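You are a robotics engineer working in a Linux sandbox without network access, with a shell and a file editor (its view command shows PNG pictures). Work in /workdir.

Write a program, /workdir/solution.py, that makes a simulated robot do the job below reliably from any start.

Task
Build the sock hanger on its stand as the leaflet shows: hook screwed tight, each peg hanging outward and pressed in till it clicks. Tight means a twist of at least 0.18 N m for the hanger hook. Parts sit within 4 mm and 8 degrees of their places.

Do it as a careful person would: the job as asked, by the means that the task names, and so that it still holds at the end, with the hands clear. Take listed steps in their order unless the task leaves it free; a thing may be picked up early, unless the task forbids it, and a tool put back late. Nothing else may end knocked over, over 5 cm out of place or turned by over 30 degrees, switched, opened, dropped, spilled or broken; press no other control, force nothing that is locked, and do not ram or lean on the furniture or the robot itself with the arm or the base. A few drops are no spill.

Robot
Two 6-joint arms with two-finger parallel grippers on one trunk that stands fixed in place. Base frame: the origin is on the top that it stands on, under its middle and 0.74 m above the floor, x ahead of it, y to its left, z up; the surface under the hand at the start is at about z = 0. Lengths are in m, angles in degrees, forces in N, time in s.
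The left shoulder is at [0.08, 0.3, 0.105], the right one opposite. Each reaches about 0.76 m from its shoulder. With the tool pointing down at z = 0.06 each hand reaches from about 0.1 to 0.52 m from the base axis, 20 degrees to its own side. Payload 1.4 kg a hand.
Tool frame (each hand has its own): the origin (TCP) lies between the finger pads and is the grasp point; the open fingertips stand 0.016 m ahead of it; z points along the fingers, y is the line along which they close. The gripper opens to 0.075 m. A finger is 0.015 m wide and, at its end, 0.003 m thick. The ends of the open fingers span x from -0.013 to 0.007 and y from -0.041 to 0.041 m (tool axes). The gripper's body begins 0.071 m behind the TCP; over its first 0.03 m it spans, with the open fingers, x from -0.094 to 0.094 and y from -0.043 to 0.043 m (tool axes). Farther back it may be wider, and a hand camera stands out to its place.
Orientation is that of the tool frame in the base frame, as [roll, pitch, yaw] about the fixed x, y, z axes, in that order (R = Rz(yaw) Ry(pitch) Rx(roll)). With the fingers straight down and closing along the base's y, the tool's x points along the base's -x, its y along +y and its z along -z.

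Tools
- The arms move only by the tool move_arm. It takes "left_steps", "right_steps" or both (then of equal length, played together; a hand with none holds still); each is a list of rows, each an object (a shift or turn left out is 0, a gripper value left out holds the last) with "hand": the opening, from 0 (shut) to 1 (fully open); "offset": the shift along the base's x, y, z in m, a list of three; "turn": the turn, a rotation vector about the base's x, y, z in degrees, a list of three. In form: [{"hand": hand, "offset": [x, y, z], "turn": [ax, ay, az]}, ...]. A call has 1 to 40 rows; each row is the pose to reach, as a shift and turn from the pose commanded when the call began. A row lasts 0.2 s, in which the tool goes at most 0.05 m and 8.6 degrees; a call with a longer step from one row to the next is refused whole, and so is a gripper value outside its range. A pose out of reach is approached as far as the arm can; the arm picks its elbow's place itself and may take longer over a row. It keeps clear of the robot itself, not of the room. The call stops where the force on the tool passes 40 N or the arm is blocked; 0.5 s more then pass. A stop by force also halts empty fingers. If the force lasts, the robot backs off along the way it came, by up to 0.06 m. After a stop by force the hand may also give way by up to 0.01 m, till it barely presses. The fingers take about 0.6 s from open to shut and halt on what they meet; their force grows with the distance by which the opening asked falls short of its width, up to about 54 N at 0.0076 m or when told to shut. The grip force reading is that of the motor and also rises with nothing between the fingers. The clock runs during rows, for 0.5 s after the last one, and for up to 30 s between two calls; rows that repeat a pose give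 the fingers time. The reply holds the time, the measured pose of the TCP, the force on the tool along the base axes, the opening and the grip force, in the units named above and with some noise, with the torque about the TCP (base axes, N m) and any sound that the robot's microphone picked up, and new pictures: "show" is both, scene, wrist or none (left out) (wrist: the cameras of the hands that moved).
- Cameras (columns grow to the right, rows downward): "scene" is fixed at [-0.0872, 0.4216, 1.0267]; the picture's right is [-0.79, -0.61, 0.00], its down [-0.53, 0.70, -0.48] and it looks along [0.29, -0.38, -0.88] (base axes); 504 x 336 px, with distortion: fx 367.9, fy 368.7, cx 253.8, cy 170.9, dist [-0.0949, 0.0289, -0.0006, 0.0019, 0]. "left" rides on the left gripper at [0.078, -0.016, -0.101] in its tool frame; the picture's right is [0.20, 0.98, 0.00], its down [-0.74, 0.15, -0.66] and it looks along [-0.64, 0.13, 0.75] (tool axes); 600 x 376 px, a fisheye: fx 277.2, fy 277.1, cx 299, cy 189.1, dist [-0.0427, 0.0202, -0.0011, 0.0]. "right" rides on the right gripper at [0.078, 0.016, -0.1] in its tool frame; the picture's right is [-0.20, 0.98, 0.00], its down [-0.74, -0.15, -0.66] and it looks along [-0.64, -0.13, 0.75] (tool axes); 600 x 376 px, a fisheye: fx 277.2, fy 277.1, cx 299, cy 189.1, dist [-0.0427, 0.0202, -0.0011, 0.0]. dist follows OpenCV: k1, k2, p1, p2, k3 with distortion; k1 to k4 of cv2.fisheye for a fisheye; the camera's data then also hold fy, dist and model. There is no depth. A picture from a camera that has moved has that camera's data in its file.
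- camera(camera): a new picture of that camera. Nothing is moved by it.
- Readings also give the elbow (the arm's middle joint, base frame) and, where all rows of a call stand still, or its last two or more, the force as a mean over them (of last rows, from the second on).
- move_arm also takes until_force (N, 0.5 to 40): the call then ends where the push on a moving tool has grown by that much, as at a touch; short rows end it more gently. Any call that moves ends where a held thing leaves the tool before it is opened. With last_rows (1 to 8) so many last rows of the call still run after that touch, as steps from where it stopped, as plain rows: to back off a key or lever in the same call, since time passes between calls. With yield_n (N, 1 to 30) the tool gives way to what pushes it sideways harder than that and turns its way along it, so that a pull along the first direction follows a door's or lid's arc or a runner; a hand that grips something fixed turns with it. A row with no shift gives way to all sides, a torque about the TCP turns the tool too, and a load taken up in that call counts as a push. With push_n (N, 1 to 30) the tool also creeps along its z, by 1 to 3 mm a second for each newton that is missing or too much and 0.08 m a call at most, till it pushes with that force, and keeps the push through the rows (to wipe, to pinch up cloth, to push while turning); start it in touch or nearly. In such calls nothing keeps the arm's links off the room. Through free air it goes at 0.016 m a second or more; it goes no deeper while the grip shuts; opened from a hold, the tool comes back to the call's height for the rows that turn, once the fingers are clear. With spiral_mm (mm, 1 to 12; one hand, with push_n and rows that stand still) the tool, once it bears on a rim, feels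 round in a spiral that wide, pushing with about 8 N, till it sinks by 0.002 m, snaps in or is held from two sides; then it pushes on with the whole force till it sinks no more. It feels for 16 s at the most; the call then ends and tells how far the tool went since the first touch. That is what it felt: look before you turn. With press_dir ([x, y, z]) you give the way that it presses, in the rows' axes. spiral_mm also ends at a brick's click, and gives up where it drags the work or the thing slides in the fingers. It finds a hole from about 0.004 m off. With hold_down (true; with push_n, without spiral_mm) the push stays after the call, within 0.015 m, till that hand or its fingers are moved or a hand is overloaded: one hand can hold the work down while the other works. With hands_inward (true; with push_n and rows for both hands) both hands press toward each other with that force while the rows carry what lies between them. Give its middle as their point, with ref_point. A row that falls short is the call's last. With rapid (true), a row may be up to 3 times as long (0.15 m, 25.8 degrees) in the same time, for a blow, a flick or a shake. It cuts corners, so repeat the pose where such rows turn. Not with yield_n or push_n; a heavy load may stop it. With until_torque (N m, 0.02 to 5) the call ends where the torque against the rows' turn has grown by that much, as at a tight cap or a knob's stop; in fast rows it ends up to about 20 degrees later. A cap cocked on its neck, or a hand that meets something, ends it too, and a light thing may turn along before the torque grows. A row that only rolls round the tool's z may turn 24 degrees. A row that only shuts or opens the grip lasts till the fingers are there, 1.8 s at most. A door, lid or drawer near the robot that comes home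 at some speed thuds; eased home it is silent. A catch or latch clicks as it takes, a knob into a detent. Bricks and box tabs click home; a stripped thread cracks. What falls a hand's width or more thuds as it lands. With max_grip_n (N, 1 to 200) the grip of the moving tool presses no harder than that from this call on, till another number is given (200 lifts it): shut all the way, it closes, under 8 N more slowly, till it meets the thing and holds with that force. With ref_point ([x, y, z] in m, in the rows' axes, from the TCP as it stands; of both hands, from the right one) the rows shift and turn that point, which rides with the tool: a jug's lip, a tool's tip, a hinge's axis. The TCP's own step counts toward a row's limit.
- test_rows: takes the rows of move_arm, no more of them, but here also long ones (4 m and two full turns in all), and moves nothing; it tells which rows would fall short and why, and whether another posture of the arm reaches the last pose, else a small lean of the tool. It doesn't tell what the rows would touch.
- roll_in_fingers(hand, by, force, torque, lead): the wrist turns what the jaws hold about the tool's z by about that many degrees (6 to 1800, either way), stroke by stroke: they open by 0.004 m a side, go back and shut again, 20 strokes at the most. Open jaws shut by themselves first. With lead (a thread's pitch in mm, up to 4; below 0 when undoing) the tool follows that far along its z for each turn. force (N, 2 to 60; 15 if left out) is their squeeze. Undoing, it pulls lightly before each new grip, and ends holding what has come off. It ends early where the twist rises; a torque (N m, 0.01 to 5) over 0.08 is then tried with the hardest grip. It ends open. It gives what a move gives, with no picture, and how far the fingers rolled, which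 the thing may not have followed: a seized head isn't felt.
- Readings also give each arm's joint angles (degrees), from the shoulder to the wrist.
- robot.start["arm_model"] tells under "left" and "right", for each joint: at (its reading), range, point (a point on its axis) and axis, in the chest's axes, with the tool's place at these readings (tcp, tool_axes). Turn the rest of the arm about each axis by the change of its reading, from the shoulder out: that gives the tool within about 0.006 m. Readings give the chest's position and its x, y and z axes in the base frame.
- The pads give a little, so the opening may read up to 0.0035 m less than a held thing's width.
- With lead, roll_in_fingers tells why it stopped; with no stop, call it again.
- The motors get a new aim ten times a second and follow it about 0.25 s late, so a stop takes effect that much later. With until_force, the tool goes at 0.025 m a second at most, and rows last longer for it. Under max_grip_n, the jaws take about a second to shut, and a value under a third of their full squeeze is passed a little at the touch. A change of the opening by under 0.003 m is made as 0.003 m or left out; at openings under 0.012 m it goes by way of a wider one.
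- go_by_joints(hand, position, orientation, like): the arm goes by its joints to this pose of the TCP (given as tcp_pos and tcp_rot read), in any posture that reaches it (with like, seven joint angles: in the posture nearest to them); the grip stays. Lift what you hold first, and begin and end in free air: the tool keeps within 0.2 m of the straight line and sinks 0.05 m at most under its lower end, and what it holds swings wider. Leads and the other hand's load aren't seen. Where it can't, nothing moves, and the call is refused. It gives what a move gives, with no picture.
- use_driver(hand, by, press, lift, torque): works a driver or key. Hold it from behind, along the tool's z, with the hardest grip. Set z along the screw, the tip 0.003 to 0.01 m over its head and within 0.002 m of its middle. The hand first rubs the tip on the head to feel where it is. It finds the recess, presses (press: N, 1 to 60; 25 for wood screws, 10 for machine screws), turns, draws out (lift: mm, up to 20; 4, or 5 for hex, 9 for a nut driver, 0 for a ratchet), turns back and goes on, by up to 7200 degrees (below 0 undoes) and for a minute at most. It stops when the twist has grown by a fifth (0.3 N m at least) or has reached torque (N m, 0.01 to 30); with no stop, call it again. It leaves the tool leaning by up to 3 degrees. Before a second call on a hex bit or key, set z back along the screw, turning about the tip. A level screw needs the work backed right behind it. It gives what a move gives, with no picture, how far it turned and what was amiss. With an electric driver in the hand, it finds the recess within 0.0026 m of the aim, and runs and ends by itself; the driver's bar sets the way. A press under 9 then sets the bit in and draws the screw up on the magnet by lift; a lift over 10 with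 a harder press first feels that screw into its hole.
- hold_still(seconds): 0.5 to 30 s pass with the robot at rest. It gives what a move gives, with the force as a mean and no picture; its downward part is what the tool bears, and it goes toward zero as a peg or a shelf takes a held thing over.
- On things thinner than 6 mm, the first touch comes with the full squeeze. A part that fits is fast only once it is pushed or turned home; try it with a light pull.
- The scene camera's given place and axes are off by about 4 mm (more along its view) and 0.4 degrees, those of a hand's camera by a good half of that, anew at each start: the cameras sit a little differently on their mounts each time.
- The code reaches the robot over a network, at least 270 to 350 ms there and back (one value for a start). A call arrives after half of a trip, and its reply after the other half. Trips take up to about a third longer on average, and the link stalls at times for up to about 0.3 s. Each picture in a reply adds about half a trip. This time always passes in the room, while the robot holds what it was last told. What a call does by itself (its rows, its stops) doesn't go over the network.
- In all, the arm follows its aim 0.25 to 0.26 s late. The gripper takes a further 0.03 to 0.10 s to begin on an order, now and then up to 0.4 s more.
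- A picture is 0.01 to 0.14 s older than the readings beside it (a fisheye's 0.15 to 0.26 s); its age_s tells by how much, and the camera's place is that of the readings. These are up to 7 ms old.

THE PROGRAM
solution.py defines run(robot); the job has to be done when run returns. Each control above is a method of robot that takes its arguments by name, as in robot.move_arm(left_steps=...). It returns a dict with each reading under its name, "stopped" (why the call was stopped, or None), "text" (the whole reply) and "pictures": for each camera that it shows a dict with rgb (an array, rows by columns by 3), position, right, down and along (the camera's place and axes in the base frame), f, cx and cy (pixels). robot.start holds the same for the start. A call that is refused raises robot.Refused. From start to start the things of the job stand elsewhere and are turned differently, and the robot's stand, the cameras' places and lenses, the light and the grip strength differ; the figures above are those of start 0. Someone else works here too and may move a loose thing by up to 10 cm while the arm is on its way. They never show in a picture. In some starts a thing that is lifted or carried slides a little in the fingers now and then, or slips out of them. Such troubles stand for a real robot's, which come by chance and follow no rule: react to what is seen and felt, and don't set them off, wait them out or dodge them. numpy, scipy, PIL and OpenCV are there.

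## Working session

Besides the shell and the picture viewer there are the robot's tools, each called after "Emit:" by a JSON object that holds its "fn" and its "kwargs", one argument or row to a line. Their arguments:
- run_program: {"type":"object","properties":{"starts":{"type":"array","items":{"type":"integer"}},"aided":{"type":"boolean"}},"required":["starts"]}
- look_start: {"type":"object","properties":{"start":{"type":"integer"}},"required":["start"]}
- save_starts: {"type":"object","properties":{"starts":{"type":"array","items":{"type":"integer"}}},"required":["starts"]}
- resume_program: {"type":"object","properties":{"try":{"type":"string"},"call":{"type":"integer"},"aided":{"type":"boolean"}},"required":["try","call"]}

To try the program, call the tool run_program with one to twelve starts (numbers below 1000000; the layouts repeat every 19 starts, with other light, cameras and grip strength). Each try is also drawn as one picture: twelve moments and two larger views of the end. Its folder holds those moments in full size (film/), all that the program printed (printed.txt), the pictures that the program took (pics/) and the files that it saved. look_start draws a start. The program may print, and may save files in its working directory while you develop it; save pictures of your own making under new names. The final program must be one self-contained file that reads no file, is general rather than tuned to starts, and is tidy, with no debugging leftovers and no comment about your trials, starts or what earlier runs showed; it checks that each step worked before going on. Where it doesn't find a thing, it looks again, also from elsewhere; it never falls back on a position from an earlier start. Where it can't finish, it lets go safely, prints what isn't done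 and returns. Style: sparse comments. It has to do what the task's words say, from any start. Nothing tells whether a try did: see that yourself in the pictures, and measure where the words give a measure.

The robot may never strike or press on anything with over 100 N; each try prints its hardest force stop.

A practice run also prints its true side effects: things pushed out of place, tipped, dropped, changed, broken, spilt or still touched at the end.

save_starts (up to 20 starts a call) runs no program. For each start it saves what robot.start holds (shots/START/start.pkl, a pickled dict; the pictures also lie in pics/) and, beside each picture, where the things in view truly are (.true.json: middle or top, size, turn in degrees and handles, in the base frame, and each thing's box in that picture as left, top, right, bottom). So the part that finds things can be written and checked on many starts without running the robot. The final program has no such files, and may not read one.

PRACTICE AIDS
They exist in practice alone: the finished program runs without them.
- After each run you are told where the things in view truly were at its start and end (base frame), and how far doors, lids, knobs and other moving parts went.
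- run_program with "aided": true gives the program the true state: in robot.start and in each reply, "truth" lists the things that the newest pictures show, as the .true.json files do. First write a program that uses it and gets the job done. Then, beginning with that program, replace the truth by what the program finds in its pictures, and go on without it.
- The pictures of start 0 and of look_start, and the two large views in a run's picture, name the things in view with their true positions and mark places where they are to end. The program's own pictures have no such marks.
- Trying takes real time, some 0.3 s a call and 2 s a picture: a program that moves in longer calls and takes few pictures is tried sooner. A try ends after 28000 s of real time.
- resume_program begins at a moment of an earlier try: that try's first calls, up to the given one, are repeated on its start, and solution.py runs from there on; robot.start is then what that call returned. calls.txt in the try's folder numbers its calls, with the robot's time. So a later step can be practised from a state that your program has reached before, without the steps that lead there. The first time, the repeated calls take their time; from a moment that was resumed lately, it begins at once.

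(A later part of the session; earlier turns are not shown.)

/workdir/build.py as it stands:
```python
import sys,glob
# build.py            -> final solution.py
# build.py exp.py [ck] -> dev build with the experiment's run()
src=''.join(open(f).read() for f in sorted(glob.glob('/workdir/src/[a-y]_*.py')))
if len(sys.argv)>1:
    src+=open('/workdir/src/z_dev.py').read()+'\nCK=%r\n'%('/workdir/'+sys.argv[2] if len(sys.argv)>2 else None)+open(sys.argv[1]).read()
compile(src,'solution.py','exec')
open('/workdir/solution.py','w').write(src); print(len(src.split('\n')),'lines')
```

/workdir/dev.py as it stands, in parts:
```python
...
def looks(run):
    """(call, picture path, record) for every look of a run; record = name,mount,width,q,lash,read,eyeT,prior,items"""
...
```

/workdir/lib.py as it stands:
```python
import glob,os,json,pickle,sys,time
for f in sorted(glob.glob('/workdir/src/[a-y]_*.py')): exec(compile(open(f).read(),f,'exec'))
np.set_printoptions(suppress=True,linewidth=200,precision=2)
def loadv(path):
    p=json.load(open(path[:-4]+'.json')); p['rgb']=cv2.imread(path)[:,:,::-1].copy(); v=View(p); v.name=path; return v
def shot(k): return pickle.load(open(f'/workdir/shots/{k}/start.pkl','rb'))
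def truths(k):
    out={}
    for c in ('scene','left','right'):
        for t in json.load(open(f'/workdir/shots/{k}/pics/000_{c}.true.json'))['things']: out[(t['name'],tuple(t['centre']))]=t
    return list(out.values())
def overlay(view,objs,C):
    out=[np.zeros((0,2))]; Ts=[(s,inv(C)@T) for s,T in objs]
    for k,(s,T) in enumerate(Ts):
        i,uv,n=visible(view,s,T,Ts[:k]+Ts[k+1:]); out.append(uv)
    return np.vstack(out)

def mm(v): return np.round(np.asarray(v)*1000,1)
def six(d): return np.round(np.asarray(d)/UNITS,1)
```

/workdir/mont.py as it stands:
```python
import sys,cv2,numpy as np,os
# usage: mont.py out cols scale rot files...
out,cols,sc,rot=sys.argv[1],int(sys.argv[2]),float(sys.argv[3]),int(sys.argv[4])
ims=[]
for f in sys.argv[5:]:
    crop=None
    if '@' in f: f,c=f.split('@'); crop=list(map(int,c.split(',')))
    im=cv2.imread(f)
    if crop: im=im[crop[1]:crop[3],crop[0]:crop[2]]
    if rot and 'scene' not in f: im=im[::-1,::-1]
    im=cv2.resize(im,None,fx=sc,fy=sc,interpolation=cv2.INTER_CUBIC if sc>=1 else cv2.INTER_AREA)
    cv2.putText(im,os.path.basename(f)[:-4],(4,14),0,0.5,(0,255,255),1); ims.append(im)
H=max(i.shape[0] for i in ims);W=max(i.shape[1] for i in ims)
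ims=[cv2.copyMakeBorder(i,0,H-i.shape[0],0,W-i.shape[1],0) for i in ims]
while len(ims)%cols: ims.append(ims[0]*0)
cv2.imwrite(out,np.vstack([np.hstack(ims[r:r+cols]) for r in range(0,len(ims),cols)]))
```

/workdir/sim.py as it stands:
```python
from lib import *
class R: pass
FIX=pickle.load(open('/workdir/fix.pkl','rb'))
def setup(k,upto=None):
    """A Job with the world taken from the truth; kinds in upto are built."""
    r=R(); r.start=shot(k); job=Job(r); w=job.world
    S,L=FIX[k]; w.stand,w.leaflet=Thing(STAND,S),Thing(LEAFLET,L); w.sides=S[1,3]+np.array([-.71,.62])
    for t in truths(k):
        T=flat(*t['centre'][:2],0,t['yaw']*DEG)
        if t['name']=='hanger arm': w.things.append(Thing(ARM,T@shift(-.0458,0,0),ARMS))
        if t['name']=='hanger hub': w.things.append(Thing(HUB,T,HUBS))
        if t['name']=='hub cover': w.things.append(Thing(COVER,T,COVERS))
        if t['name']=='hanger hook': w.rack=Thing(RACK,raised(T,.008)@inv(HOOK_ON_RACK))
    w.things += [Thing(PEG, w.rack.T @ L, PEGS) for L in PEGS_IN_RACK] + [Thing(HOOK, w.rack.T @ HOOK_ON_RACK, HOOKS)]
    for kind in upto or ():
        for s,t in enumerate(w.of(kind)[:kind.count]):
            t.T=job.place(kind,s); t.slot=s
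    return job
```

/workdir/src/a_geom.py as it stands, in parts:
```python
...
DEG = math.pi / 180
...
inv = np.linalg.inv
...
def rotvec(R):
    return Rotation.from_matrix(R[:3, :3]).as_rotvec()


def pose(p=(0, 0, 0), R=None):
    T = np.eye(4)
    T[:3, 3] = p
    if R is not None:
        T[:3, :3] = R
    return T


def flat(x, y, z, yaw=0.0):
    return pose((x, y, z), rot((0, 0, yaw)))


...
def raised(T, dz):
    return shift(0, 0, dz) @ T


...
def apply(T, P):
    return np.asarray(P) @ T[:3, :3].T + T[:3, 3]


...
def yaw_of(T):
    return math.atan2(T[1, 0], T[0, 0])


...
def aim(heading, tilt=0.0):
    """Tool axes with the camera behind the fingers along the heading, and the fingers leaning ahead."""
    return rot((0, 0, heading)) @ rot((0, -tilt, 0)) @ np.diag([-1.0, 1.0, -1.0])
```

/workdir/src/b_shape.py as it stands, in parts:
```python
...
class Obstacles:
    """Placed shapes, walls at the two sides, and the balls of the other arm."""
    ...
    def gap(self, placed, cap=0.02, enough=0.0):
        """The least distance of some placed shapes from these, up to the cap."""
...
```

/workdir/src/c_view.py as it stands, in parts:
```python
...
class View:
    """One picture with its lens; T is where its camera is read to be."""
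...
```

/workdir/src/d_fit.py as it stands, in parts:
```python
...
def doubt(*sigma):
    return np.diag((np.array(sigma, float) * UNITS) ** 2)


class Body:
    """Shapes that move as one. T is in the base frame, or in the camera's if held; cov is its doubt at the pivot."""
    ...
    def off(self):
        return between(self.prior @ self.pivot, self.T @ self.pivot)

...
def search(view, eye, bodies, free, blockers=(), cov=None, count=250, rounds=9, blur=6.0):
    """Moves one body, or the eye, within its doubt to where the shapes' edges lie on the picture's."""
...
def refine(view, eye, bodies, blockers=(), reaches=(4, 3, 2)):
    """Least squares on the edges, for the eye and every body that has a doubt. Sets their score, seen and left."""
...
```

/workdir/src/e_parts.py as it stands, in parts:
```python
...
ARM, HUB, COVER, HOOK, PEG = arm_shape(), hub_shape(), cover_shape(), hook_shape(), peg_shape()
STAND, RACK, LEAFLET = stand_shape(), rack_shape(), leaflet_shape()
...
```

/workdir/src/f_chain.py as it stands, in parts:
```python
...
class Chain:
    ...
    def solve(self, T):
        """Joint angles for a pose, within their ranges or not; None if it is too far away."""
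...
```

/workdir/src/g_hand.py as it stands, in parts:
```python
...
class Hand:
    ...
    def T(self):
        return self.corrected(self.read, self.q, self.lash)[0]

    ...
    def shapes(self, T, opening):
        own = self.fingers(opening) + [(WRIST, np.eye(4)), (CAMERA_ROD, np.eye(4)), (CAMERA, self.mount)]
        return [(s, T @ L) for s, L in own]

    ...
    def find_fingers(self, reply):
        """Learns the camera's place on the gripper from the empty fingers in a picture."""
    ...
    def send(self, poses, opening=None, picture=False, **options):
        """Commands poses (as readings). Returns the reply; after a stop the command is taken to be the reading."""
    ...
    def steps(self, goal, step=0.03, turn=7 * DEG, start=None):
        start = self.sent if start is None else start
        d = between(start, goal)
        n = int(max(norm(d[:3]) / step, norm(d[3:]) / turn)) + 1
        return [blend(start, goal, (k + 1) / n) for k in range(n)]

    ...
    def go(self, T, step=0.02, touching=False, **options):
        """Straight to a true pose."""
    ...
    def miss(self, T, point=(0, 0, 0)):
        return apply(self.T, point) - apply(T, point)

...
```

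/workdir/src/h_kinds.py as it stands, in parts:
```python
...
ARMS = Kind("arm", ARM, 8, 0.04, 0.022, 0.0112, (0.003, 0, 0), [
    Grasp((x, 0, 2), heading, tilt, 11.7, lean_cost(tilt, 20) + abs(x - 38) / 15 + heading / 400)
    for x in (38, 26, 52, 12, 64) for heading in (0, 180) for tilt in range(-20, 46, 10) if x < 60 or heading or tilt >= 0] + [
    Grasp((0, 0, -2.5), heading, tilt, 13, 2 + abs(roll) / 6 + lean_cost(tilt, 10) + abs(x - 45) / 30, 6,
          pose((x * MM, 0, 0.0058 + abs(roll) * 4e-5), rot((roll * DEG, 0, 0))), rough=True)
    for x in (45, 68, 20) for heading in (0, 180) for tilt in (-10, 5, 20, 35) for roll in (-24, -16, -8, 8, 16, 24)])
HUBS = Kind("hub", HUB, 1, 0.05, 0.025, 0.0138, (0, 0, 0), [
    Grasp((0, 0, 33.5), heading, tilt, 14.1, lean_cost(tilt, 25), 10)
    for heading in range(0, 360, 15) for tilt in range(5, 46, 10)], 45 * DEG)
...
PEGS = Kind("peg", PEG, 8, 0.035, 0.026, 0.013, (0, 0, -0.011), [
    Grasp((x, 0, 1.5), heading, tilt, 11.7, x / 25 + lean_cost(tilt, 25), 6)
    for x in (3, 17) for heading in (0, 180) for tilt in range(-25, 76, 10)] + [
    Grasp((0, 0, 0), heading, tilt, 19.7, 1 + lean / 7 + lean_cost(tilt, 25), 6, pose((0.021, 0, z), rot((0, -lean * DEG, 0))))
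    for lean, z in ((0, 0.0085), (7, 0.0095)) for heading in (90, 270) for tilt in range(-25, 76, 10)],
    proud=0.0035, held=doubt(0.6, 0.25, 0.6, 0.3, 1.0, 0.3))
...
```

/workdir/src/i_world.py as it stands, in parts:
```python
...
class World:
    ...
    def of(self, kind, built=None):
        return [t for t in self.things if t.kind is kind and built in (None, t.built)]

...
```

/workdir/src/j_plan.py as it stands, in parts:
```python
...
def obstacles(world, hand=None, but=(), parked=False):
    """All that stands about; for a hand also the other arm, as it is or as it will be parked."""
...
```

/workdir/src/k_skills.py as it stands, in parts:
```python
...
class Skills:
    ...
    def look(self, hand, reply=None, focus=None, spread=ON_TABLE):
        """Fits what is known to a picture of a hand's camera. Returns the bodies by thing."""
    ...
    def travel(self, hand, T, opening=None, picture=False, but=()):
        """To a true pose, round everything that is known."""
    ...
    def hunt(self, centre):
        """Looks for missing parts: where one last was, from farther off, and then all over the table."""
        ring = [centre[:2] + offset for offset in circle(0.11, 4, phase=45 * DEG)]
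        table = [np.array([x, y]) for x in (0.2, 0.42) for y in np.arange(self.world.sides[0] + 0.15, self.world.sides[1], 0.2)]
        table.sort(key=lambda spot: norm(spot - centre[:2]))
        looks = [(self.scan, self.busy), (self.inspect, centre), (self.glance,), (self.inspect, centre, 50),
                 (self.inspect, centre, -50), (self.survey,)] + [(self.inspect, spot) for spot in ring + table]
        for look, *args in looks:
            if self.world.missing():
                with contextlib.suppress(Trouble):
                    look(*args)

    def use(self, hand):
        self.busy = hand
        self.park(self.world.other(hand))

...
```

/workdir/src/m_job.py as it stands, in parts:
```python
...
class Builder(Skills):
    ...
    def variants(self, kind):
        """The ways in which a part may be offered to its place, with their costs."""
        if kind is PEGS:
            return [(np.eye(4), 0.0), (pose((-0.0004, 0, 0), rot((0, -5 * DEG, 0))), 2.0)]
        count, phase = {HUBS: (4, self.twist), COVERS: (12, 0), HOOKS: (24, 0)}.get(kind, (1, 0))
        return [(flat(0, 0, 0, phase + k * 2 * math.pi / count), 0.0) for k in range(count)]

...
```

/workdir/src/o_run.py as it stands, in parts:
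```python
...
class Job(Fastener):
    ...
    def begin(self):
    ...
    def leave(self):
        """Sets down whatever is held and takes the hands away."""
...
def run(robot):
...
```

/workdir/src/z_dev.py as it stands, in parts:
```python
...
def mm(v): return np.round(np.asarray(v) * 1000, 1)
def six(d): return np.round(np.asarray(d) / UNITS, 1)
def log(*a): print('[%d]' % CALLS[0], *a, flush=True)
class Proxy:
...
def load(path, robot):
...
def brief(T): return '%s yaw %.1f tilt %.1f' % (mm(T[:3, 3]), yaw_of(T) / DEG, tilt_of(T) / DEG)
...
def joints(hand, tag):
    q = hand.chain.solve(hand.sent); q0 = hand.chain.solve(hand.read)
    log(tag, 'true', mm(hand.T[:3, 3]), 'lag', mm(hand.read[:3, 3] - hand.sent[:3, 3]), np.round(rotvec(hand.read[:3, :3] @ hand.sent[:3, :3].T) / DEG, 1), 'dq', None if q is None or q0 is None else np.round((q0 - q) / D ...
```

```bash
cd /workdir; cat > t52.py <<'E'
from sim import *
for k in range(19):
    job=setup(k,[HUBS,ARMS,PEGS]); w=job.world
    D=inv(w.stand.T)@w.leaflet.T
    print(k,np.round(w.stand.T[:2,3]*1000),np.round(D[:2,3]*1000),round(yaw_of(D)/DEG,1),round(yaw_of(w.stand.T)/DEG,1),'gap',round(1000*Obstacles([(LEAFLET,w.leaflet.T)]).gap([(t.shape,t.T) for t in w.of(PEGS)],.2,-1),1))
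E
python3 t52.py; grep -n "leaf \[" runs/023_start47/printed.txt runs/023_start51/printed.txt runs/020_*/printed.txt; python3 mont.py v/a.png 2 1.6 0 runs/023_start47/pics/$(ls runs/023_start47/pics | grep scene.png | head -1) runs/023_start47/pics/$(ls runs/023_start47/pics | grep scene.png | tail -1)
```

```text
0 [376.  20.] [189. -30.] 0.9 0.2 gap 50.0
1 [390.  80.] [131.  55.] -2.9 -0.1 gap 6.8
2 [385. 263.] [182. -39.] -1.8 -0.2 gap 43.9
3 [382.  18.] [167.  62.] -3.0 -0.2 gap 34.5
4 [381.  61.] [173.  62.] 2.6 0.3 gap 39.0
5 [390.  21.] [134.  79.] -7.8 0.5 gap 1.6
6 [379.  65.] [174.  45.] -5.0 -0.5 gap 38.0
7 [396.  17.] [125.  23.] -2.5 0.4 gap 2.6
8 [379.  72.] [154.  48.] -4.0 0.3 gap 26.5
9 [376.  70.] [112. -43.] 0.7 -0.1 gap -7.4
10 [390.  14.] [ 132. -111.] 1.5 -0.2 gap 5.6
11 [384.  19.] [148. -43.] -6.6 0.1 gap 27.8
12 [381. 280.] [157.  85.] 11.1 0.4 gap 37.6
13 [374. 263.] [163.  21.] -8.5 -0.3 gap 31.3
14 [380.  22.] [142.  63.] -11.7 0.1 gap 7.1
15 [387.  80.] [151.  85.] -4.7 -0.0 gap 19.0
16 [382.  20.] [156.  23.] 3.7 -0.6 gap 25.2
17 [380.  71.] [174.  41.] -5.5 0.3 gap 35.3
18 [378.  21.] [113.  41.] 2.7 -0.3 gap -4.4
runs/023_start47/printed.txt:28:[19]    leaf [601.5  25.2 132.2] 1 0.0
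runs/023_start51/printed.txt:35:[18]    leaf [636.  271.9 132.2] -9 0.0
runs/020_start28/printed.txt:32:[19]    leaf [599.   26.6 132.2] 1 0.0
runs/020_start32/printed.txt:23:[18]    leaf [643.  281.2 132.2] -9 0.0
```

View /workdir/runs/023_start47/film.png

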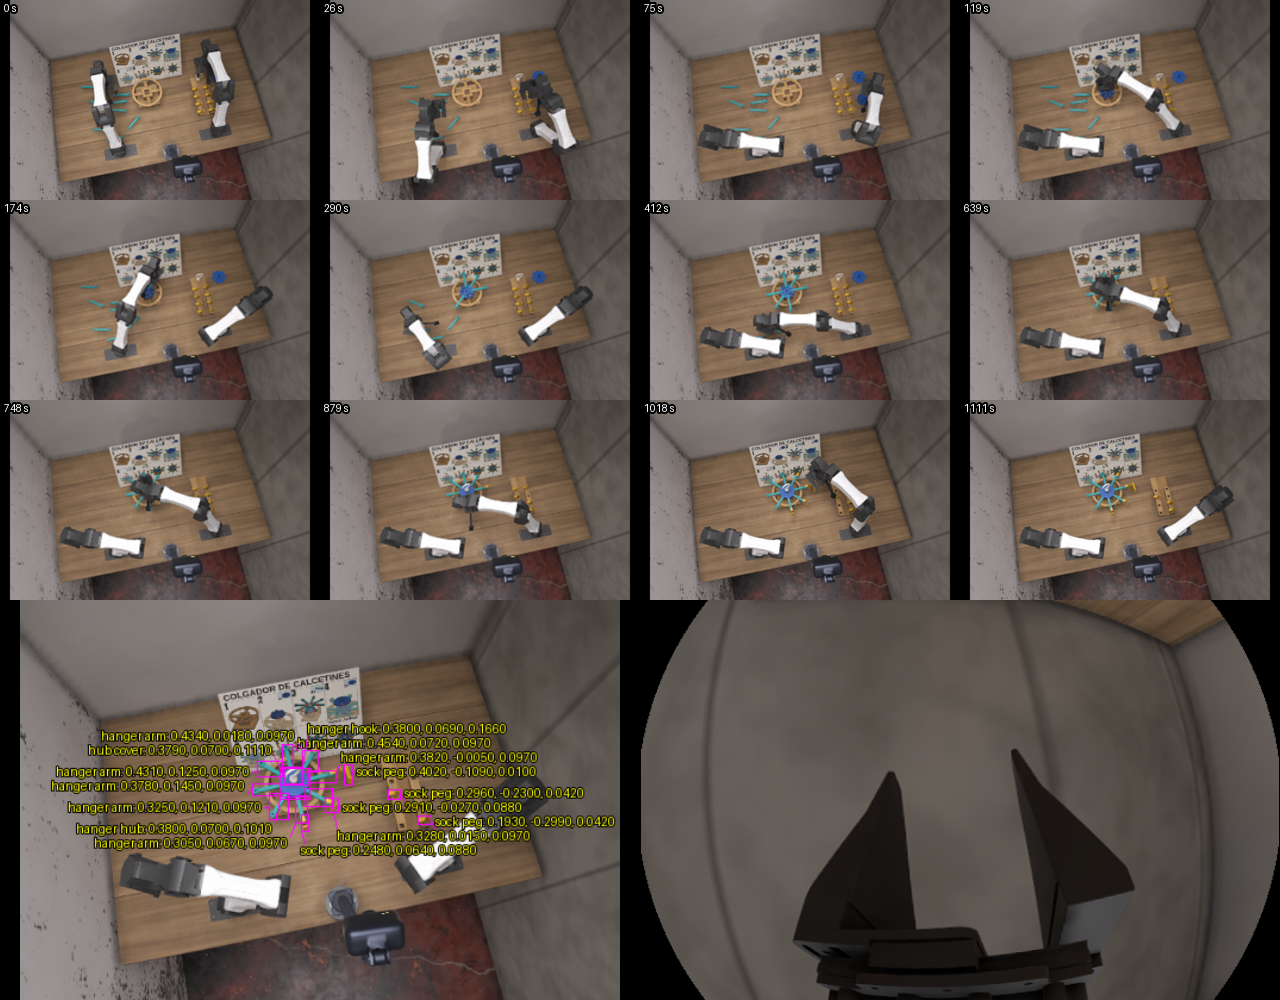

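```bash
cd /workdir; ls runs/023_start47/pics | sed -n '1,4p'; ls runs/023_start47/pics | grep -c png; python3 - <<'E'
import sys; sys.path.insert(0,'/workdir')
import inspect
print(open('/workdir/dev.py').read()[:1500]); print(open('/workdir/mont.py').read())
E
```

```text
000_left.json
000_left.png
000_right.json
000_right.png
176
from lib import *
exec(open('/workdir/src/z_dev.py').read())
def looks(run):
    """(call, picture path, record) for every look of a run; record = name,mount,width,q,lash,read,eyeT,prior,items"""
    run=glob.glob('/workdir/runs/%s*'%run)[0]; out=[]
    pics=[(p,np.array(json.load(open(p[:-4]+'.json'))['position'])) for p in sorted(glob.glob(run+'/pics/*_left.png')+glob.glob(run+'/pics/*_right.png'))]
    for f in sorted(glob.glob(run+'/ov/*.pkl')):
        d=pickle.load(open(f,'rb')); name,read=d[0],d[5]
        want=apply(read,(0.078,0.016 if name=='right' else -0.016,-0.1005))
        c=[(norm(p[1]-want),k) for k,p in enumerate(pics) if name in p[0]][:3]
        if not c: continue
        k=next((k for e,k in c if e<0.003),None)
        if k is None: continue
        out.append((int(f[-8:-4]),pics[k][0],d)); pics=pics[k+1:]
    return out

import sys,cv2,numpy as np,os
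# usage: mont.py out cols scale rot files...
out,cols,sc,rot=sys.argv[1],int(sys.argv[2]),float(sys.argv[3]),int(sys.argv[4])
ims=[]
for f in sys.argv[5:]:
    crop=None
    if '@' in f: f,c=f.split('@'); crop=list(map(int,c.split(',')))
    im=cv2.imread(f)
    if crop: im=im[crop[1]:crop[3],crop[0]:crop[2]]
    if rot and 'scene' not in f: im=im[::-1,::-1]
    im=cv2.resize(im,None,fx=sc,fy=sc,interpolation=cv2.INTER_CUBIC if sc>=1 else cv2.INTER_AREA)
    cv2.putText(im,os.path.basename(f)[:-4],(4,14),0,0.5,(0,255,255),1); ims.append(im)
H=max(i.shape[0] for i in ims);W=max(i.shape[1] for i in ims)
ims=[cv2.copyMakeBorder(i,0,H-i.shape[0],0,W-i.shape[1],0) for i in ims]
while len(ims)%cols: ims.append(ims[0]*0)
cv2.imwrite(out,np.vstack([np.hstack(ims[r:r+cols]) for r in range(0,len(ims),cols)]))
```

```bash
cd /workdir; cat > t53.py <<'E'
from dev import *
L=looks('023_start47'); P={n:p for n,p,d in L}
print(P[352],P[353],P[346],P[360],P[345])
import subprocess
subprocess.run(['python3','mont.py','v/a.png','2','4','1',P[352]+'@220,0,380,170',P[353]+'@220,0,380,170'])
# fit the leaflet with free lean
for n,p,d in L:
    it=[x for x in d[8] if x[0]=='leaf']
    if it and it[0][4]>150 and n%3==0:
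        pic=json.load(open(p[:-4]+'.json')); pic['rgb']=cv2.imread(p)[:,:,::-1]; v=View(pic)
        b=Body(LEAFLET,it[0][1],doubt(5,5,.1,.1,3,1)); e=Body([],d[6])
        bl=[Body({'stand':STAND,'rack':RACK,'arm':ARM,'hub':HUB,'cover':COVER,'hook':HOOK,'peg':PEG}[x[0]],x[1]) for x in d[8] if x[0]!='leaf' and not x[2]]
        search(v,e,[b],b,bl); refine(v,e,[b],bl); print(n,d[0],brief(b.T),six(b.off()),'%.2f'%b.score,b.seen,'was %.2f'%it[0][3])
E
python3 t53.py
```

```text
/workdir/runs/023_start47/pics/403_right.png /workdir/runs/023_start47/pics/404_right.png /workdir/runs/023_start47/pics/397_right.png /workdir/runs/023_start47/pics/411_right.png /workdir/runs/023_start47/pics/396_right.png
216 right [496.   25.1   0. ] yaw 0.4 tilt 0.1 [-5.6 -0.7 -0.   0.   0.1  0.4] 0.61 217 was 0.60
333 right [501.8  26.5   0. ] yaw -0.2 tilt 0.2 [ 1.   0.1  0.   0.   0.1 -0.2] 0.83 229 was 0.88
348 right [507.   33.8   0. ] yaw 0.5 tilt 0.7 [ 5.9  6.8  0.  -0.  -0.4  0.5] 0.68 269 was 0.42
360 right [496.7  33.5  -0. ] yaw -1.0 tilt 0.7 [-4.2  6.3 -0.   0.   1.  -0.9] 0.48 223 was 0.38
366 right [496.1  26.5  -0.1] yaw 0.2 tilt 0.3 [-4.9 -0.7  0.   0.   0.6  0.3] 0.51 217 was 0.44
```

View /workdir/v/a.png

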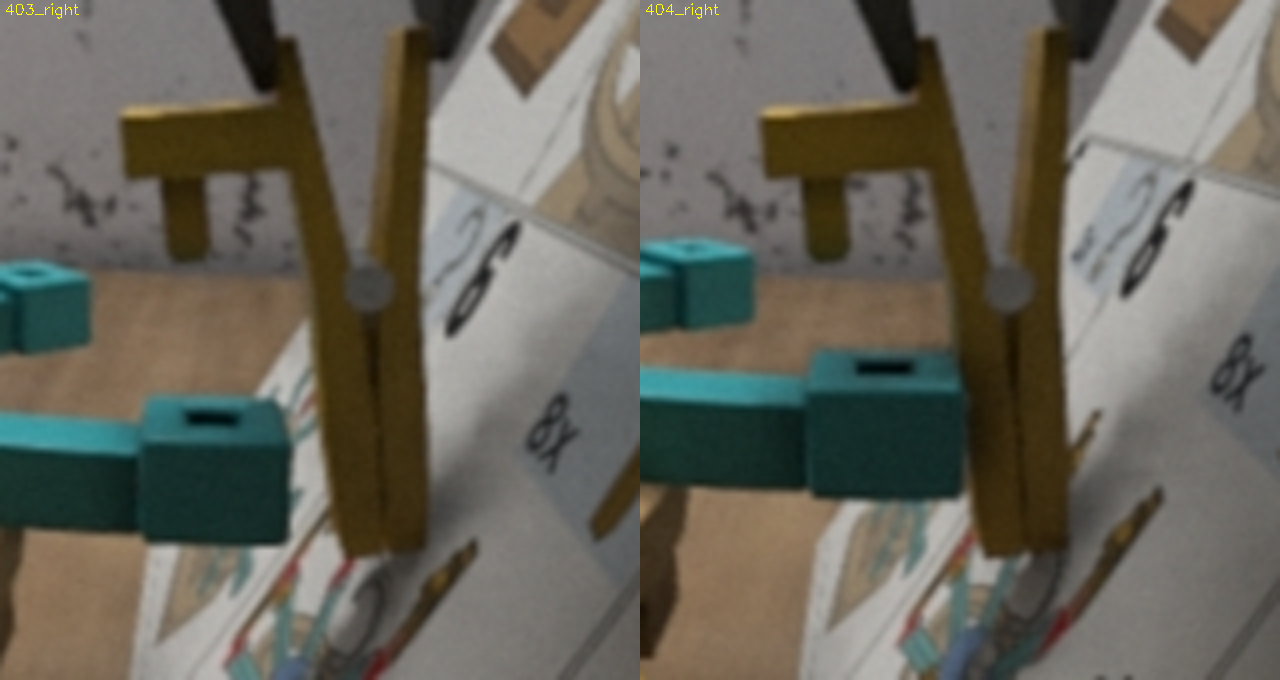

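```bash
cd /workdir; cat > exp/p3.py <<'E'
def run(robot):
    robot=Proxy(robot); job=Job(robot)
    for hand in job.hands: hand.find_fingers(robot.start)
    job.begin(); w=job.world; h=job.hands[1]; job.use(h)
    log('leaflet',brief(w.leaflet.T),'stand',brief(w.stand.T))
    S=w.stand.T
    peg=flat(*apply(S,(0.1205,0,0.1045)),yaw_of(S)+2.8*DEG)
    g=[g for g in PEGS.grasps if g.name==((0,0,0),90,55)][0]
    T=peg@g.T
    job.look(h,job.travel(h,raised(T,0.025),0.018,picture=True)); joints(h,'arrive')
    for dz in (0.018,0.017,0.017,0.008,0.0):
        h.go(raised(T,dz)); joints(h,'go %.3f'%dz); log('  miss',mm(h.miss(raised(T,dz))),'q',np.round(h.q/DEG,1))
    h.go(raised(T,0.03))
    # touch the leaflet with the shut fingers
    L=w.leaflet.T
    for y,z in ((-0.15,0.06),(-0.15,0.16)):
        P=apply(L,(z*math.tan(28*DEG),y,z)); R=aim(yaw_of(L)+15*DEG,50*DEG); n=L[:3,:3]@(-math.cos(28*DEG),0,math.sin(28*DEG))
        T=pose(P-R@(0,0,0.015),R)
        job.look(h,job.travel(h,pose(n*0.03)@T,0.0,picture=True))
        for d in (0.016,0.012,0.008,0.004,0,-0.004,-0.008,-0.012,-0.018,-0.024):
            G=pose(n*d)@T; r=h.go(G,0.004,True)
            log('d',mm(d),'off face',mm((h.T[:3,3]-T[:3,3])@n),'miss',mm(h.miss(G)),'F',h.force,'Fn %.1f'%(h.force@n))
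            if r['stopped'] or h.force@n>18: break
        job.look(h); log('leaflet',brief(w.leaflet.T))
        job.look(h,h.go(pose(n*0.03)@T,picture=True))
    # stiffness: press on the stand's base plate and the table, at several reaches
    for hand,spot,tilt,turn in ((h,(0.30,-0.12),15,0),(h,(0.42,-0.1),40,0),(h,(0.42,-0.1),40,40),(h,(0.28,0.17),50,0)):
        way=math.atan2(spot[1]-hand.chain.base[1],spot[0]-hand.chain.base[0])
        R=aim(way+turn*DEG,tilt*DEG); T=pose(np.r_[spot,0.006*math.sin(tilt*DEG)]-R@(0,0,0.0148),R)
        if obstacles(w,hand).gap(hand.shapes(T,0.0))<0.008: log('skip',spot); continue
        try: job.travel(hand,raised(T,0.02),0.0)
        except Trouble as e: log('skip',e); continue
        for d in (0.005,-0.006,-0.014,-0.022,-0.03,-0.04):
            hand.go(raised(T,d),0.004,True); joints(hand,'press %s %d'%(spot,d*1000))
            print('DATA',json.dumps([hand.name,hand.chain.solve(hand.sent).tolist(),hand.chain.solve(hand.read).tolist(),hand.q.tolist(),hand.force.tolist(),hand.torque.tolist()]))
            if hand.force[2]>22: break
        hand.send(hand.steps(hand.read)); hand.go(raised(hand.T,0.03))
    job.leave()
import json
E
python3 build.py exp/p3.py
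```

```text
2414 lines
```

Emit:
{"fn": "run_program", "kwargs": {
  "starts": [47,18]
}}

```text
start 47: the program crashed; ended at 71 s after 19 calls; force stops 0; side effects: none; picture: runs/024_start47/film.png
truly, at the start (base frame, m): hanger hub middle [0.258, -0.409, 0.031], turned -113.0 degrees; hub cover middle [0.418, -0.422, 0.009], turned -66.0 degrees; hanger arm middle [0.223, 0.191, 0.008], turned -52.0 degrees; hanger arm middle [0.324, 0.275, 0.008], turned -105.0 degrees; hanger arm middle [0.377, 0.263, 0.008], turned -93.0 degrees; hanger arm middle [0.422, 0.236, 0.008], turned -100.0 degrees; hanger arm middle [0.149, 0.318, 0.008], turned -90.0 degrees; hanger arm middle [0.221, 0.396, 0.008], turned -102.0 degrees; hanger arm middle [0.52, 0.439, 0.008], turned -103.0 degrees; hanger arm middle [0.397, 0.405, 0.008], turned -123.0 degrees; hanger hook middle [0.425, -0.279, 0.054], turned -92.0 degrees; sock peg middle [0.197, -0.227, 0.042], turned -92.0 degrees; sock peg middle [0.247, -0.228, 0.042], turned -92.0 degrees; sock peg middle [0.297, -0.23, 0.042], turned -92.0 degrees; sock peg middle [0.347, -0.231, 0.042], turned -92.0 degrees; sock peg middle [0.195, -0.299, 0.042], turned -92.0 degrees
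truly, at the end (base frame, m): hanger hub middle [0.258, -0.409, 0.031], turned -113.0 degrees; hub cover middle [0.418, -0.422, 0.009], turned -66.0 degrees; hanger arm middle [0.223, 0.191, 0.008], turned -52.0 degrees; hanger arm middle [0.324, 0.275, 0.008], turned -105.0 degrees; hanger arm middle [0.377, 0.263, 0.008], turned -93.0 degrees; hanger arm middle [0.422, 0.236, 0.008], turned -100.0 degrees; hanger arm middle [0.149, 0.318, 0.008], turned -90.0 degrees; hanger arm middle [0.221, 0.396, 0.008], turned -102.0 degrees; hanger arm middle [0.52, 0.439, 0.008], turned -103.0 degrees; hanger arm middle [0.397, 0.405, 0.008], turned -123.0 degrees; hanger hook middle [0.425, -0.279, 0.054], turned -92.0 degrees; sock peg middle [0.197, -0.227, 0.042], turned -92.0 degrees; sock peg middle [0.247, -0.228, 0.042], turned -92.0 degrees; sock peg middle [0.297, -0.23, 0.042], turned -92.0 degrees; sock peg middle [0.347, -0.231, 0.042], turned -92.0 degrees; sock peg middle [0.195, -0.299, 0.042], turned -92.0 degrees
[13] look left eye [-5.3  0.7  1.3  2.1 -0.7 -1.3] stand:0.91/847 leaf:0.64/141 rack:0.78/574 0.4s
[14] look left eye [ 1.5 -1.9  0.4 -0.2  0.8 -0.1] stand:0.88/822 leaf:0.56/143 0.4s
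[15] look left eye [-0.6  0.5 -0.4 -0.1 -0.3  0.1] stand:0.87/882 leaf:0.47/104 rack:0.75/445 0.2s
[17] look right eye [-2.5 -1.7  3.8 -2.  -0.6  4.9] stand:0.87/961 leaf:0.57/173 0.4s
[18] look right eye [ 1.9  3.7 -0.4  0.2  0.3  0. ] stand:0.88/992 leaf:0.67/120 0.4s
[19] look right eye [-0.8  0.1  1.6 -0.1 -0.1  0.4] stand:0.85/872 leaf:0.48/117 rack:0.67/786 0.2s
[19] leaflet [501.7  24.8   0. ] yaw 0.5 tilt 0.0 stand [391.   66.7   0. ] yaw -0.2 tilt 0.0
Traceback (most recent call last):
  File "solution.py", line 2384, in run
    job.look(h,job.travel(h,raised(T,0.025),0.018,picture=True)); joints(h,'arrive')
               ~~~~~~~~~~^^^^^^^^^^^^^^^^^^^^^^^^^^^^^^^^^^^^^^
  File "solution.py", line 1544, in travel
    raise Trouble("a place is out of reach")
<run_path>.Trouble: a place is out of reach

start 18: the program crashed; ended at 71 s after 19 calls; force stops 0; side effects: none; picture: runs/024_start18/film.png
truly, at the start (base frame, m): hanger hub middle [0.244, -0.437, 0.031], turned -116.0 degrees; hub cover middle [0.432, -0.478, 0.009], turned -54.0 degrees; hanger arm middle [0.161, 0.2, 0.008], turned -89.0 degrees; hanger arm middle [0.264, 0.116, 0.008], turned -85.0 degrees; hanger arm middle [0.327, 0.224, 0.008], turned -103.0 degrees; hanger arm middle [0.435, 0.227, 0.008], turned -84.0 degrees; hanger arm middle [0.163, 0.348, 0.008], turned -65.0 degrees; hanger arm middle [0.298, 0.371, 0.008], turned -126.0 degrees; hanger arm middle [0.385, 0.358, 0.008], turned -115.0 degrees; hanger arm middle [0.552, 0.365, 0.008], turned -117.0 degrees; hanger hook middle [0.414, -0.302, 0.054], turned -101.0 degrees; sock peg middle [0.197, -0.214, 0.042], turned -101.0 degrees; sock peg middle [0.246, -0.223, 0.042], turned -101.0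 degrees; sock peg middle [0.295, -0.233, 0.042], turned -101.0 degrees; sock peg middle [0.344, -0.242, 0.042], turned -101.0 degrees; sock peg middle [0.183, -0.285, 0.042], turned -101.0 degrees
truly, at the end (base frame, m): hanger hub middle [0.244, -0.437, 0.031], turned -116.0 degrees; hub cover middle [0.432, -0.478, 0.009], turned -54.0 degrees; hanger arm middle [0.161, 0.2, 0.008], turned -89.0 degrees; hanger arm middle [0.264, 0.116, 0.008], turned -85.0 degrees; hanger arm middle [0.327, 0.224, 0.008], turned -103.0 degrees; hanger arm middle [0.435, 0.227, 0.008], turned -84.0 degrees; hanger arm middle [0.298, 0.371, 0.008], turned -126.0 degrees; hanger arm middle [0.385, 0.358, 0.008], turned -115.0 degrees; hanger arm middle [0.552, 0.365, 0.008], turned -117.0 degrees; hanger hook middle [0.414, -0.302, 0.054], turned -101.0 degrees; sock peg middle [0.197, -0.214, 0.042], turned -101.0 degrees; sock peg middle [0.246, -0.223, 0.042], turned -101.0 degrees; sock peg middle [0.295, -0.233, 0.042], turned -101.0 degrees; sock peg middle [0.344, -0.242, 0.042], turned -101.0 degrees; sock peg middle [0.183, -0.285, 0.042], turned -101.0 degrees; sock peg middle [0.232, -0.294, 0.042], turned -101.0 degrees
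[13] look left eye [-0.4  0.3  1.4 -1.1 -0.1  3.2] stand:0.91/833 leaf:0.80/169 rack:0.78/692 0.5s
[14] look left eye [ 0.3  1.2 -0.2  0.1  0.3  0. ] stand:0.91/761 leaf:0.75/119 rack:0.97/45 0.2s
[15] look left eye [-0.5 -1.4  1.7 -0.1  0.1  0.3] stand:0.88/869 leaf:0.76/96 rack:0.66/505 0.2s
[17] look right eye [-7.6 12.4 -3.   1.1 -3.5 -4.2] stand:0.89/758 leaf:0.68/179 0.3s
[18] look right eye [-1.2  1.6  1.5  0.7 -0.2 -0.7] stand:0.84/873 leaf:0.71/100 0.3s
[19] look right eye [ 0.3 -1.   0.4 -0.3 -0.1 -0. ] stand:0.84/771 leaf:0.64/141 rack:0.68/696 0.2s
[19] leaflet [487.2  65.2   0. ] yaw 1.4 tilt 0.0 stand [377.6  21.    0. ] yaw -0.3 tilt 0.0
Traceback (most recent call last):
  File "solution.py", line 2384, in run
    job.look(h,job.travel(h,raised(T,0.025),0.018,picture=True)); joints(h,'arrive')
               ~~~~~~~~~~^^^^^^^^^^^^^^^^^^^^^^^^^^^^^^^^^^^^^^
  File "solution.py", line 1544, in travel
    raise Trouble("a place is out of reach")
<run_path>.Trouble: a place is out of reach
```

```bash
cd /workdir; python3 - <<'E'
from dev import *
d=pickle.load(open('/workdir/runs/023_start47/ov/0353.pkl','rb'))
T=d[6]@inv(d[1]); peg=[x for x in d[8] if x[2]][0]; P=d[6]@peg[1]; L=[x for x in d[8] if x[0]=='leaf'][0][1]
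print(brief(P), rotvec(P)/DEG, mm(Obstacles([(LEAFLET,L)]).gap([(PEG,P)],.05,-1)))
d=pickle.load(open('/workdir/runs/023_start47/ov/0352.pkl','rb'))
T=d[6]@inv(d[1]); peg=[x for x in d[8] if x[2]][0]; P=d[6]@peg[1]
print(brief(P), rotvec(P)/DEG, mm(Obstacles([(LEAFLET,L)]).gap([(PEG,P)],.05,-1)))
E
python3 - <<'E'
s=open('/workdir/exp/p3.py').read()
s=s.replace("g=[g for g in PEGS.grasps if g.name==((0,0,0),90,55)][0]\n    T=peg@g.T","g=[g for g in PEGS.grasps if g.name==((0,0,0),90,55)][1]\n    T=peg@job.variants(PEGS)[1][0]@g.T")
s=s.replace("    job.look(h,job.travel(h,raised(T,0.025),0.018,picture=True)); joints(h,'arrive')\n    for dz in (0.018,0.017,0.017,0.008,0.0):\n        h.go(raised(T,dz)); joints(h,'go %.3f'%dz); log('  miss',mm(h.miss(raised(T,dz))),'q',np.round(h.q/DEG,1))\n    h.go(raised(T,0.03))\n",
"    with contextlib.suppress(Trouble):\n      job.look(h,job.travel(h,raised(T,0.025),0.018,picture=True)); joints(h,'arrive')\n      for dz in (0.018,0.017,0.017,0.008,0.0):\n        h.go(raised(T,dz)); joints(h,'go %.3f'%dz); log('  miss',mm(h.miss(raised(T,dz))),'q',np.round(h.q/DEG,1))\n      h.go(raised(T,0.03))\n")
s=s.replace("        job.look(h,job.travel(h,pose(n*0.03)@T,0.0,picture=True))\n","        try: job.look(h,job.travel(h,pose(n*0.03)@T,0.0,picture=True))\n        except Trouble as e: log('skip',e); continue\n")
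open('/workdir/exp/p3.py','w').write(s)
E
python3 build.py exp/p3.py
```

```text
[502.7  75.1 128.6] yaw 2.6 tilt 4.4 [ 1.04 -4.23  2.66] 6.9
[506.   73.1 135.8] yaw 1.7 tilt 5.0 [ 0.11 -4.96  1.73] 7.0
2416 lines
```

Emit:
{"fn": "run_program", "kwargs": {
  "starts": [47,18]
}}

```text
start 47: the program ran to its end; ended at 154 s after 69 calls; force stops 0; side effects: none; picture: runs/025_start47/film.png
truly, at the start (base frame, m): hanger hub middle [0.258, -0.409, 0.031], turned -113.0 degrees; hub cover middle [0.418, -0.422, 0.009], turned -66.0 degrees; hanger arm middle [0.223, 0.191, 0.008], turned -52.0 degrees; hanger arm middle [0.324, 0.275, 0.008], turned -105.0 degrees; hanger arm middle [0.377, 0.263, 0.008], turned -93.0 degrees; hanger arm middle [0.422, 0.236, 0.008], turned -100.0 degrees; hanger arm middle [0.149, 0.318, 0.008], turned -90.0 degrees; hanger arm middle [0.221, 0.396, 0.008], turned -102.0 degrees; hanger arm middle [0.52, 0.439, 0.008], turned -103.0 degrees; hanger arm middle [0.397, 0.405, 0.008], turned -123.0 degrees; hanger hook middle [0.425, -0.279, 0.054], turned -92.0 degrees; sock peg middle [0.197, -0.227, 0.042], turned -92.0 degrees; sock peg middle [0.247, -0.228, 0.042], turned -92.0 degrees; sock peg middle [0.297, -0.23, 0.042], turned -92.0 degrees; sock peg middle [0.347, -0.231, 0.042], turned -92.0 degrees; sock peg middle [0.195, -0.299, 0.042], turned -92.0 degrees
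truly, at the end (base frame, m): hanger hub middle [0.258, -0.409, 0.031], turned -113.0 degrees; hub cover middle [0.418, -0.422, 0.009], turned -66.0 degrees; hanger arm middle [0.223, 0.191, 0.008], turned -52.0 degrees; hanger arm middle [0.324, 0.275, 0.008], turned -105.0 degrees; hanger arm middle [0.377, 0.263, 0.008], turned -93.0 degrees; hanger arm middle [0.422, 0.236, 0.008], turned -100.0 degrees; hanger arm middle [0.149, 0.318, 0.008], turned -90.0 degrees; hanger arm middle [0.221, 0.396, 0.008], turned -102.0 degrees; hanger arm middle [0.52, 0.439, 0.008], turned -103.0 degrees; hanger arm middle [0.397, 0.405, 0.008], turned -123.0 degrees; hanger hook middle [0.425, -0.279, 0.054], turned -92.0 degrees; sock peg middle [0.197, -0.227, 0.042], turned -92.0 degrees; sock peg middle [0.247, -0.228, 0.042], turned -92.0 degrees; sock peg middle [0.297, -0.23, 0.042], turned -92.0 degrees; sock peg middle [0.347, -0.231, 0.042], turned -92.0 degrees; sock peg middle [0.195, -0.299, 0.042], turned -92.0 degrees
], [-0.04, 0.05, 0.01]]
[63] press (0.42, -0.1) -6 true [ 412.3 -105.    14.8] lag [ 0.6 -0.5  5.6] [ 0.2 -0.3  0.1] dq [-0.15 -0.83 -0.29  0.78 -0.17 -0.14] F [-2.5 -0.2  5. ] M [ 0.05 -0.06  0.02]
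DATA ["right", [0.5475895687052657, 0.2102381360089014, 2.1941011576947336, 0.047911360716523355, 1.6225435139702937, -0.05663159904629378], [0.5449018949648294, 0.19577190877567396, 2.1889690421817347, 0.061490684422454756, 1.619655941004586, -0.059002322555280706], [0.5445427266222308, 0.1954768762233649, 2.1886428820008894, 0.061086523819801536, 1.6196655458507379, -0.059341194567807204], [-2.5, -0.2, 5.0], [0.05, -0.06, 0.02]]
[64] press (0.42, -0.1) -14 true [ 411.9 -104.8   14.5] lag [ 0.1 -0.3 13.3] [ 0.5 -0.5  0.2] dq [-0.16 -2.06 -0.69  2.11 -0.33 -0.15] F [-7.3 -4.2 10.3] M [0.05 0.   0.05]
DATA ["right", [0.5474043634238186, 0.22954739623712284, 2.2084779105161023, 0.014295329424973247, 1.6232376235730195, -0.05629329511774106], [0.5445668696011066, 0.1935385195823418, 2.196464418789307, 0.05111104939969646, 1.6173913055471094, -0.05899650821891811], [0.5462880558742251, 0.19373154697137057, 2.1956241990088667, 0.05061454830783556, 1.6196655458507379, -0.05759586531581287], [-7.3, -4.2, 10.3], [0.05, 0.0, 0.05]]
[65] press (0.42, -0.1) -22 true [ 411.8 -104.4   14.4] lag [-0.1  0.1 21.2] [ 0.7 -0.7  0.2] dq [-0.1  -3.33 -1.1   3.47 -0.32 -0.07] F [-10.4  -5.4  15.9] M [0.06 0.06 0.07]
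DATA ["right", [0.5470985560387256, 0.25021340803684167, 2.2218932956594193, -0.019366297943240518, 1.6231188682903168, -0.05691591882830371], [0.5453156739650586, 0.19209807038624893, 2.202658757778539, 0.041175226480704374, 1.6175706721300136, -0.0581659826024743], [0.5462880558742251, 0.19198621771937624, 2.202605516016844, 0.04014257279586958, 1.6179202165987436, -0.05759586531581287], [-10.4, -5.4, 15.9], [0.06, 0.06, 0.07]]
[66] press (0.42, -0.1) -30 true [ 411.9 -105.    14. ] lag [-0.1 -0.2 29. ] [ 0.8 -0.9  0.1] dq [-0.13 -4.64 -1.5   4.94 -0.3  -0.08] F [-13.6  -6.8  22.9] M [0.1  0.12 0.1 ]
DATA ["right", [0.5469132778587131, 0.27187324445165295, 2.234331866499231, -0.05304160131708224, 1.6238128081546188, -0.05705812216814232], [0.544612051669149, 0.19088914151979175, 2.2082059302389077, 0.0332375695246081, 1.6186532611628301, -0.05853278536880291], [0.5445427266222308, 0.19198621771937624, 2.2078415037728267, 0.03316125578789226, 1.6179202165987436, -0.05759586531581287], [-13.6, -6.8, 22.9], [0.1, 0.12, 0.1]]
[68] skip (0.42, -0.1)
[68] skip (0.28, 0.17)

start 18: the program ran to its end; ended at 129 s after 53 calls; force stops 0; side effects: none; picture: runs/025_start18/film.png
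truly, at the start (base frame, m): hanger hub middle [0.244, -0.437, 0.031], turned -116.0 degrees; hub cover middle [0.432, -0.478, 0.009], turned -54.0 degrees; hanger arm middle [0.161, 0.2, 0.008], turned -89.0 degrees; hanger arm middle [0.264, 0.116, 0.008], turned -85.0 degrees; hanger arm middle [0.327, 0.224, 0.008], turned -103.0 degrees; hanger arm middle [0.435, 0.227, 0.008], turned -84.0 degrees; hanger arm middle [0.163, 0.348, 0.008], turned -65.0 degrees; hanger arm middle [0.298, 0.371, 0.008], turned -126.0 degrees; hanger arm middle [0.385, 0.358, 0.008], turned -115.0 degrees; hanger arm middle [0.552, 0.365, 0.008], turned -117.0 degrees; hanger hook middle [0.414, -0.302, 0.054], turned -101.0 degrees; sock peg middle [0.197, -0.214, 0.042], turned -101.0 degrees; sock peg middle [0.246, -0.223, 0.042], turned -101.0 degrees; sock peg middle [0.295, -0.233, 0.042], turned -101.0 degrees; sock peg middle [0.344, -0.242, 0.042], turned -101.0 degrees; sock peg middle [0.183, -0.285, 0.042], turned -101.0 degrees
truly, at the end (base frame, m): hanger hub middle [0.244, -0.437, 0.031], turned -116.0 degrees; hub cover middle [0.432, -0.478, 0.009], turned -54.0 degrees; hanger arm middle [0.161, 0.2, 0.008], turned -89.0 degrees; hanger arm middle [0.264, 0.116, 0.008], turned -85.0 degrees; hanger arm middle [0.327, 0.224, 0.008], turned -103.0 degrees; hanger arm middle [0.435, 0.227, 0.008], turned -84.0 degrees; hanger arm middle [0.298, 0.371, 0.008], turned -126.0 degrees; hanger arm middle [0.385, 0.358, 0.008], turned -115.0 degrees; hanger arm middle [0.552, 0.365, 0.008], turned -117.0 degrees; hanger hook middle [0.414, -0.302, 0.054], turned -101.0 degrees; sock peg middle [0.197, -0.214, 0.042], turned -101.0 degrees; sock peg middle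 [0.246, -0.223, 0.042], turned -101.0 degrees; sock peg middle [0.295, -0.233, 0.042], turned -101.0 degrees; sock peg middle [0.344, -0.242, 0.042], turned -101.0 degrees; sock peg middle [0.183, -0.285, 0.042], turned -101.0 degrees; sock peg middle [0.232, -0.294, 0.042], turned -101.0 degrees
12  0.03  0.07 -0.16 -0.1 ] F [0.  0.8 1.1] M [ 0.   -0.01 -0.02]
[24]   miss [-0.1 -0.2 -1.7] q [ 23.1  42.5  55.7  50.2  42.6 -55.8]
[25] go 0.000 true [515.3   9.3 129.6] lag [ 0.6 -1.5  0.7] [ 0.   0.3 -0.1] dq [-0.2   0.19 -0.53  0.59 -0.13  0.01] F [3.8 0.  3.5] M [-0.06  0.13 -0.02]
[25]   miss [ 0.   0.3 -0.5] q [ 23.2  42.4  57.4  48.5  42.7 -55.6]
[27] look right eye [ 4.7 -2.7 -2.1  0.   0.  -0.2] stand:0.68/115 leaf:0.51/140 0.3s
[28] d 16.0 off face 18.0 miss [-0.7  1.3  3. ] F [-1.6 -0.9  0.3] Fn 1.6
[29] d 12.0 off face 14.3 miss [-2.7  1.   0. ] F [-2.9 -0.8 -0.1] Fn 2.5
[30] d 8.0 off face 10.1 miss [-2.   0.5  0.9] F [-3.3  0.4 -0.1] Fn 2.9
[31] d 4.0 off face 7.3 miss [-2.4  1.4  2.7] F [-5.2 -3.4 -2. ] Fn 3.7
[32] d 0 off face 2.9 miss [-0.5  1.2  5.3] F [-7.9 -2.5  0.1] Fn 7.1
[33] d -4.0 off face -0.2 miss [-0.4  1.4  7.4] F [-2.5  0.1  1.7] Fn 3.0
[34] d -8.0 off face -3.4 miss [-0.5  1.5  9. ] F [-5.6 -3.1  1.2] Fn 5.6
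[35] d -12.0 off face -7.2 miss [ 0.8  2.6 11.8] F [-5.5 -1.8  1.6] Fn 5.7
[36] d -18.0 off face -13.5 miss [ 2.5  3.2 14.4] F [-3.2 -0.7  1.3] Fn 3.5
[37] d -24.0 off face -19.2 miss [ 3.5  4.1 17.1] F [-3.1 -0.7  2.4] Fn 3.9
[38] look right eye [ 0.4 -1.5  0.2  0.2  0.  -0.2] stand:0.61/44 leaf:0.07/104 1.5s
[38] leaflet [487.   62.7   0. ] yaw 1.5 tilt 0.0
[39] look right eye [-0.1 -0.  -0.1 -0.2 -0.1 -0. ] stand:0.61/79 leaf:0.28/149 0.0s
[40] look right eye [ 0.1 -0.7 -0.1  0.  -0.   0.1] leaf:0.25/133 0.0s
[41] d 16.0 off face 18.9 miss [-2.   0.6  2.5] F [ 0.4  0.9 -0.1] Fn -0.4
[42] d 12.0 off face 13.8 miss [-1.6  0.4  0.8] F [-4.4 -1.5 -2.3] Fn 2.8
[43] d 8.0 off face 9.9 miss [-1.7 -0.4  0.8] F [-1.9 -0.6  0. ] Fn 1.7
[44] d 4.0 off face 5.8 miss [-1.4 -0.5  1.1] F [-4.5 -1.4 -1.5] Fn 3.3
[45] d 0 off face 2.1 miss [-1.8  0.5  1. ] F [-4.1 -2.2 -1.9] Fn 2.8
[46] d -4.0 off face -2.8 miss [-1.1 -0.3  0.5] F [-11.   -3.5  -4.6] Fn 7.6
[47] d -8.0 off face -5.9 miss [-1.5  0.8  1.8] F [-2.5 -0.1 -1.9] Fn 1.3
[48] d -12.0 off face -10.2 miss [-1.3  0.9  1.4] F [-2.7 -1.6 -1. ] Fn 2.0
[49] d -18.0 off face -15.9 miss [-1.8  0.7  1.3] F [-2.6 -0.7 -0.4] Fn 2.1
[50] d -24.0 off face -22.0 miss [-1.4  1.2  1.7] F [-3.  -0.8 -1.7] Fn 1.9
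[51] look right eye [ 0.1  1.9 -0.4 -0.1 -0.1 -0.2] leaf:0.15/99 1.4s
[51] leaflet [487.   62.7   0. ] yaw 1.5 tilt 0.0
[52] look right eye [-0.   0.8 -0.3 -0.2 -0.1  0.1] leaf:0.26/131 0.0s
[52] skip (0.3, -0.12)
[52] skip (0.42, -0.1)
[52] skip (0.42, -0.1)
[52] skip (0.28, 0.17)
```

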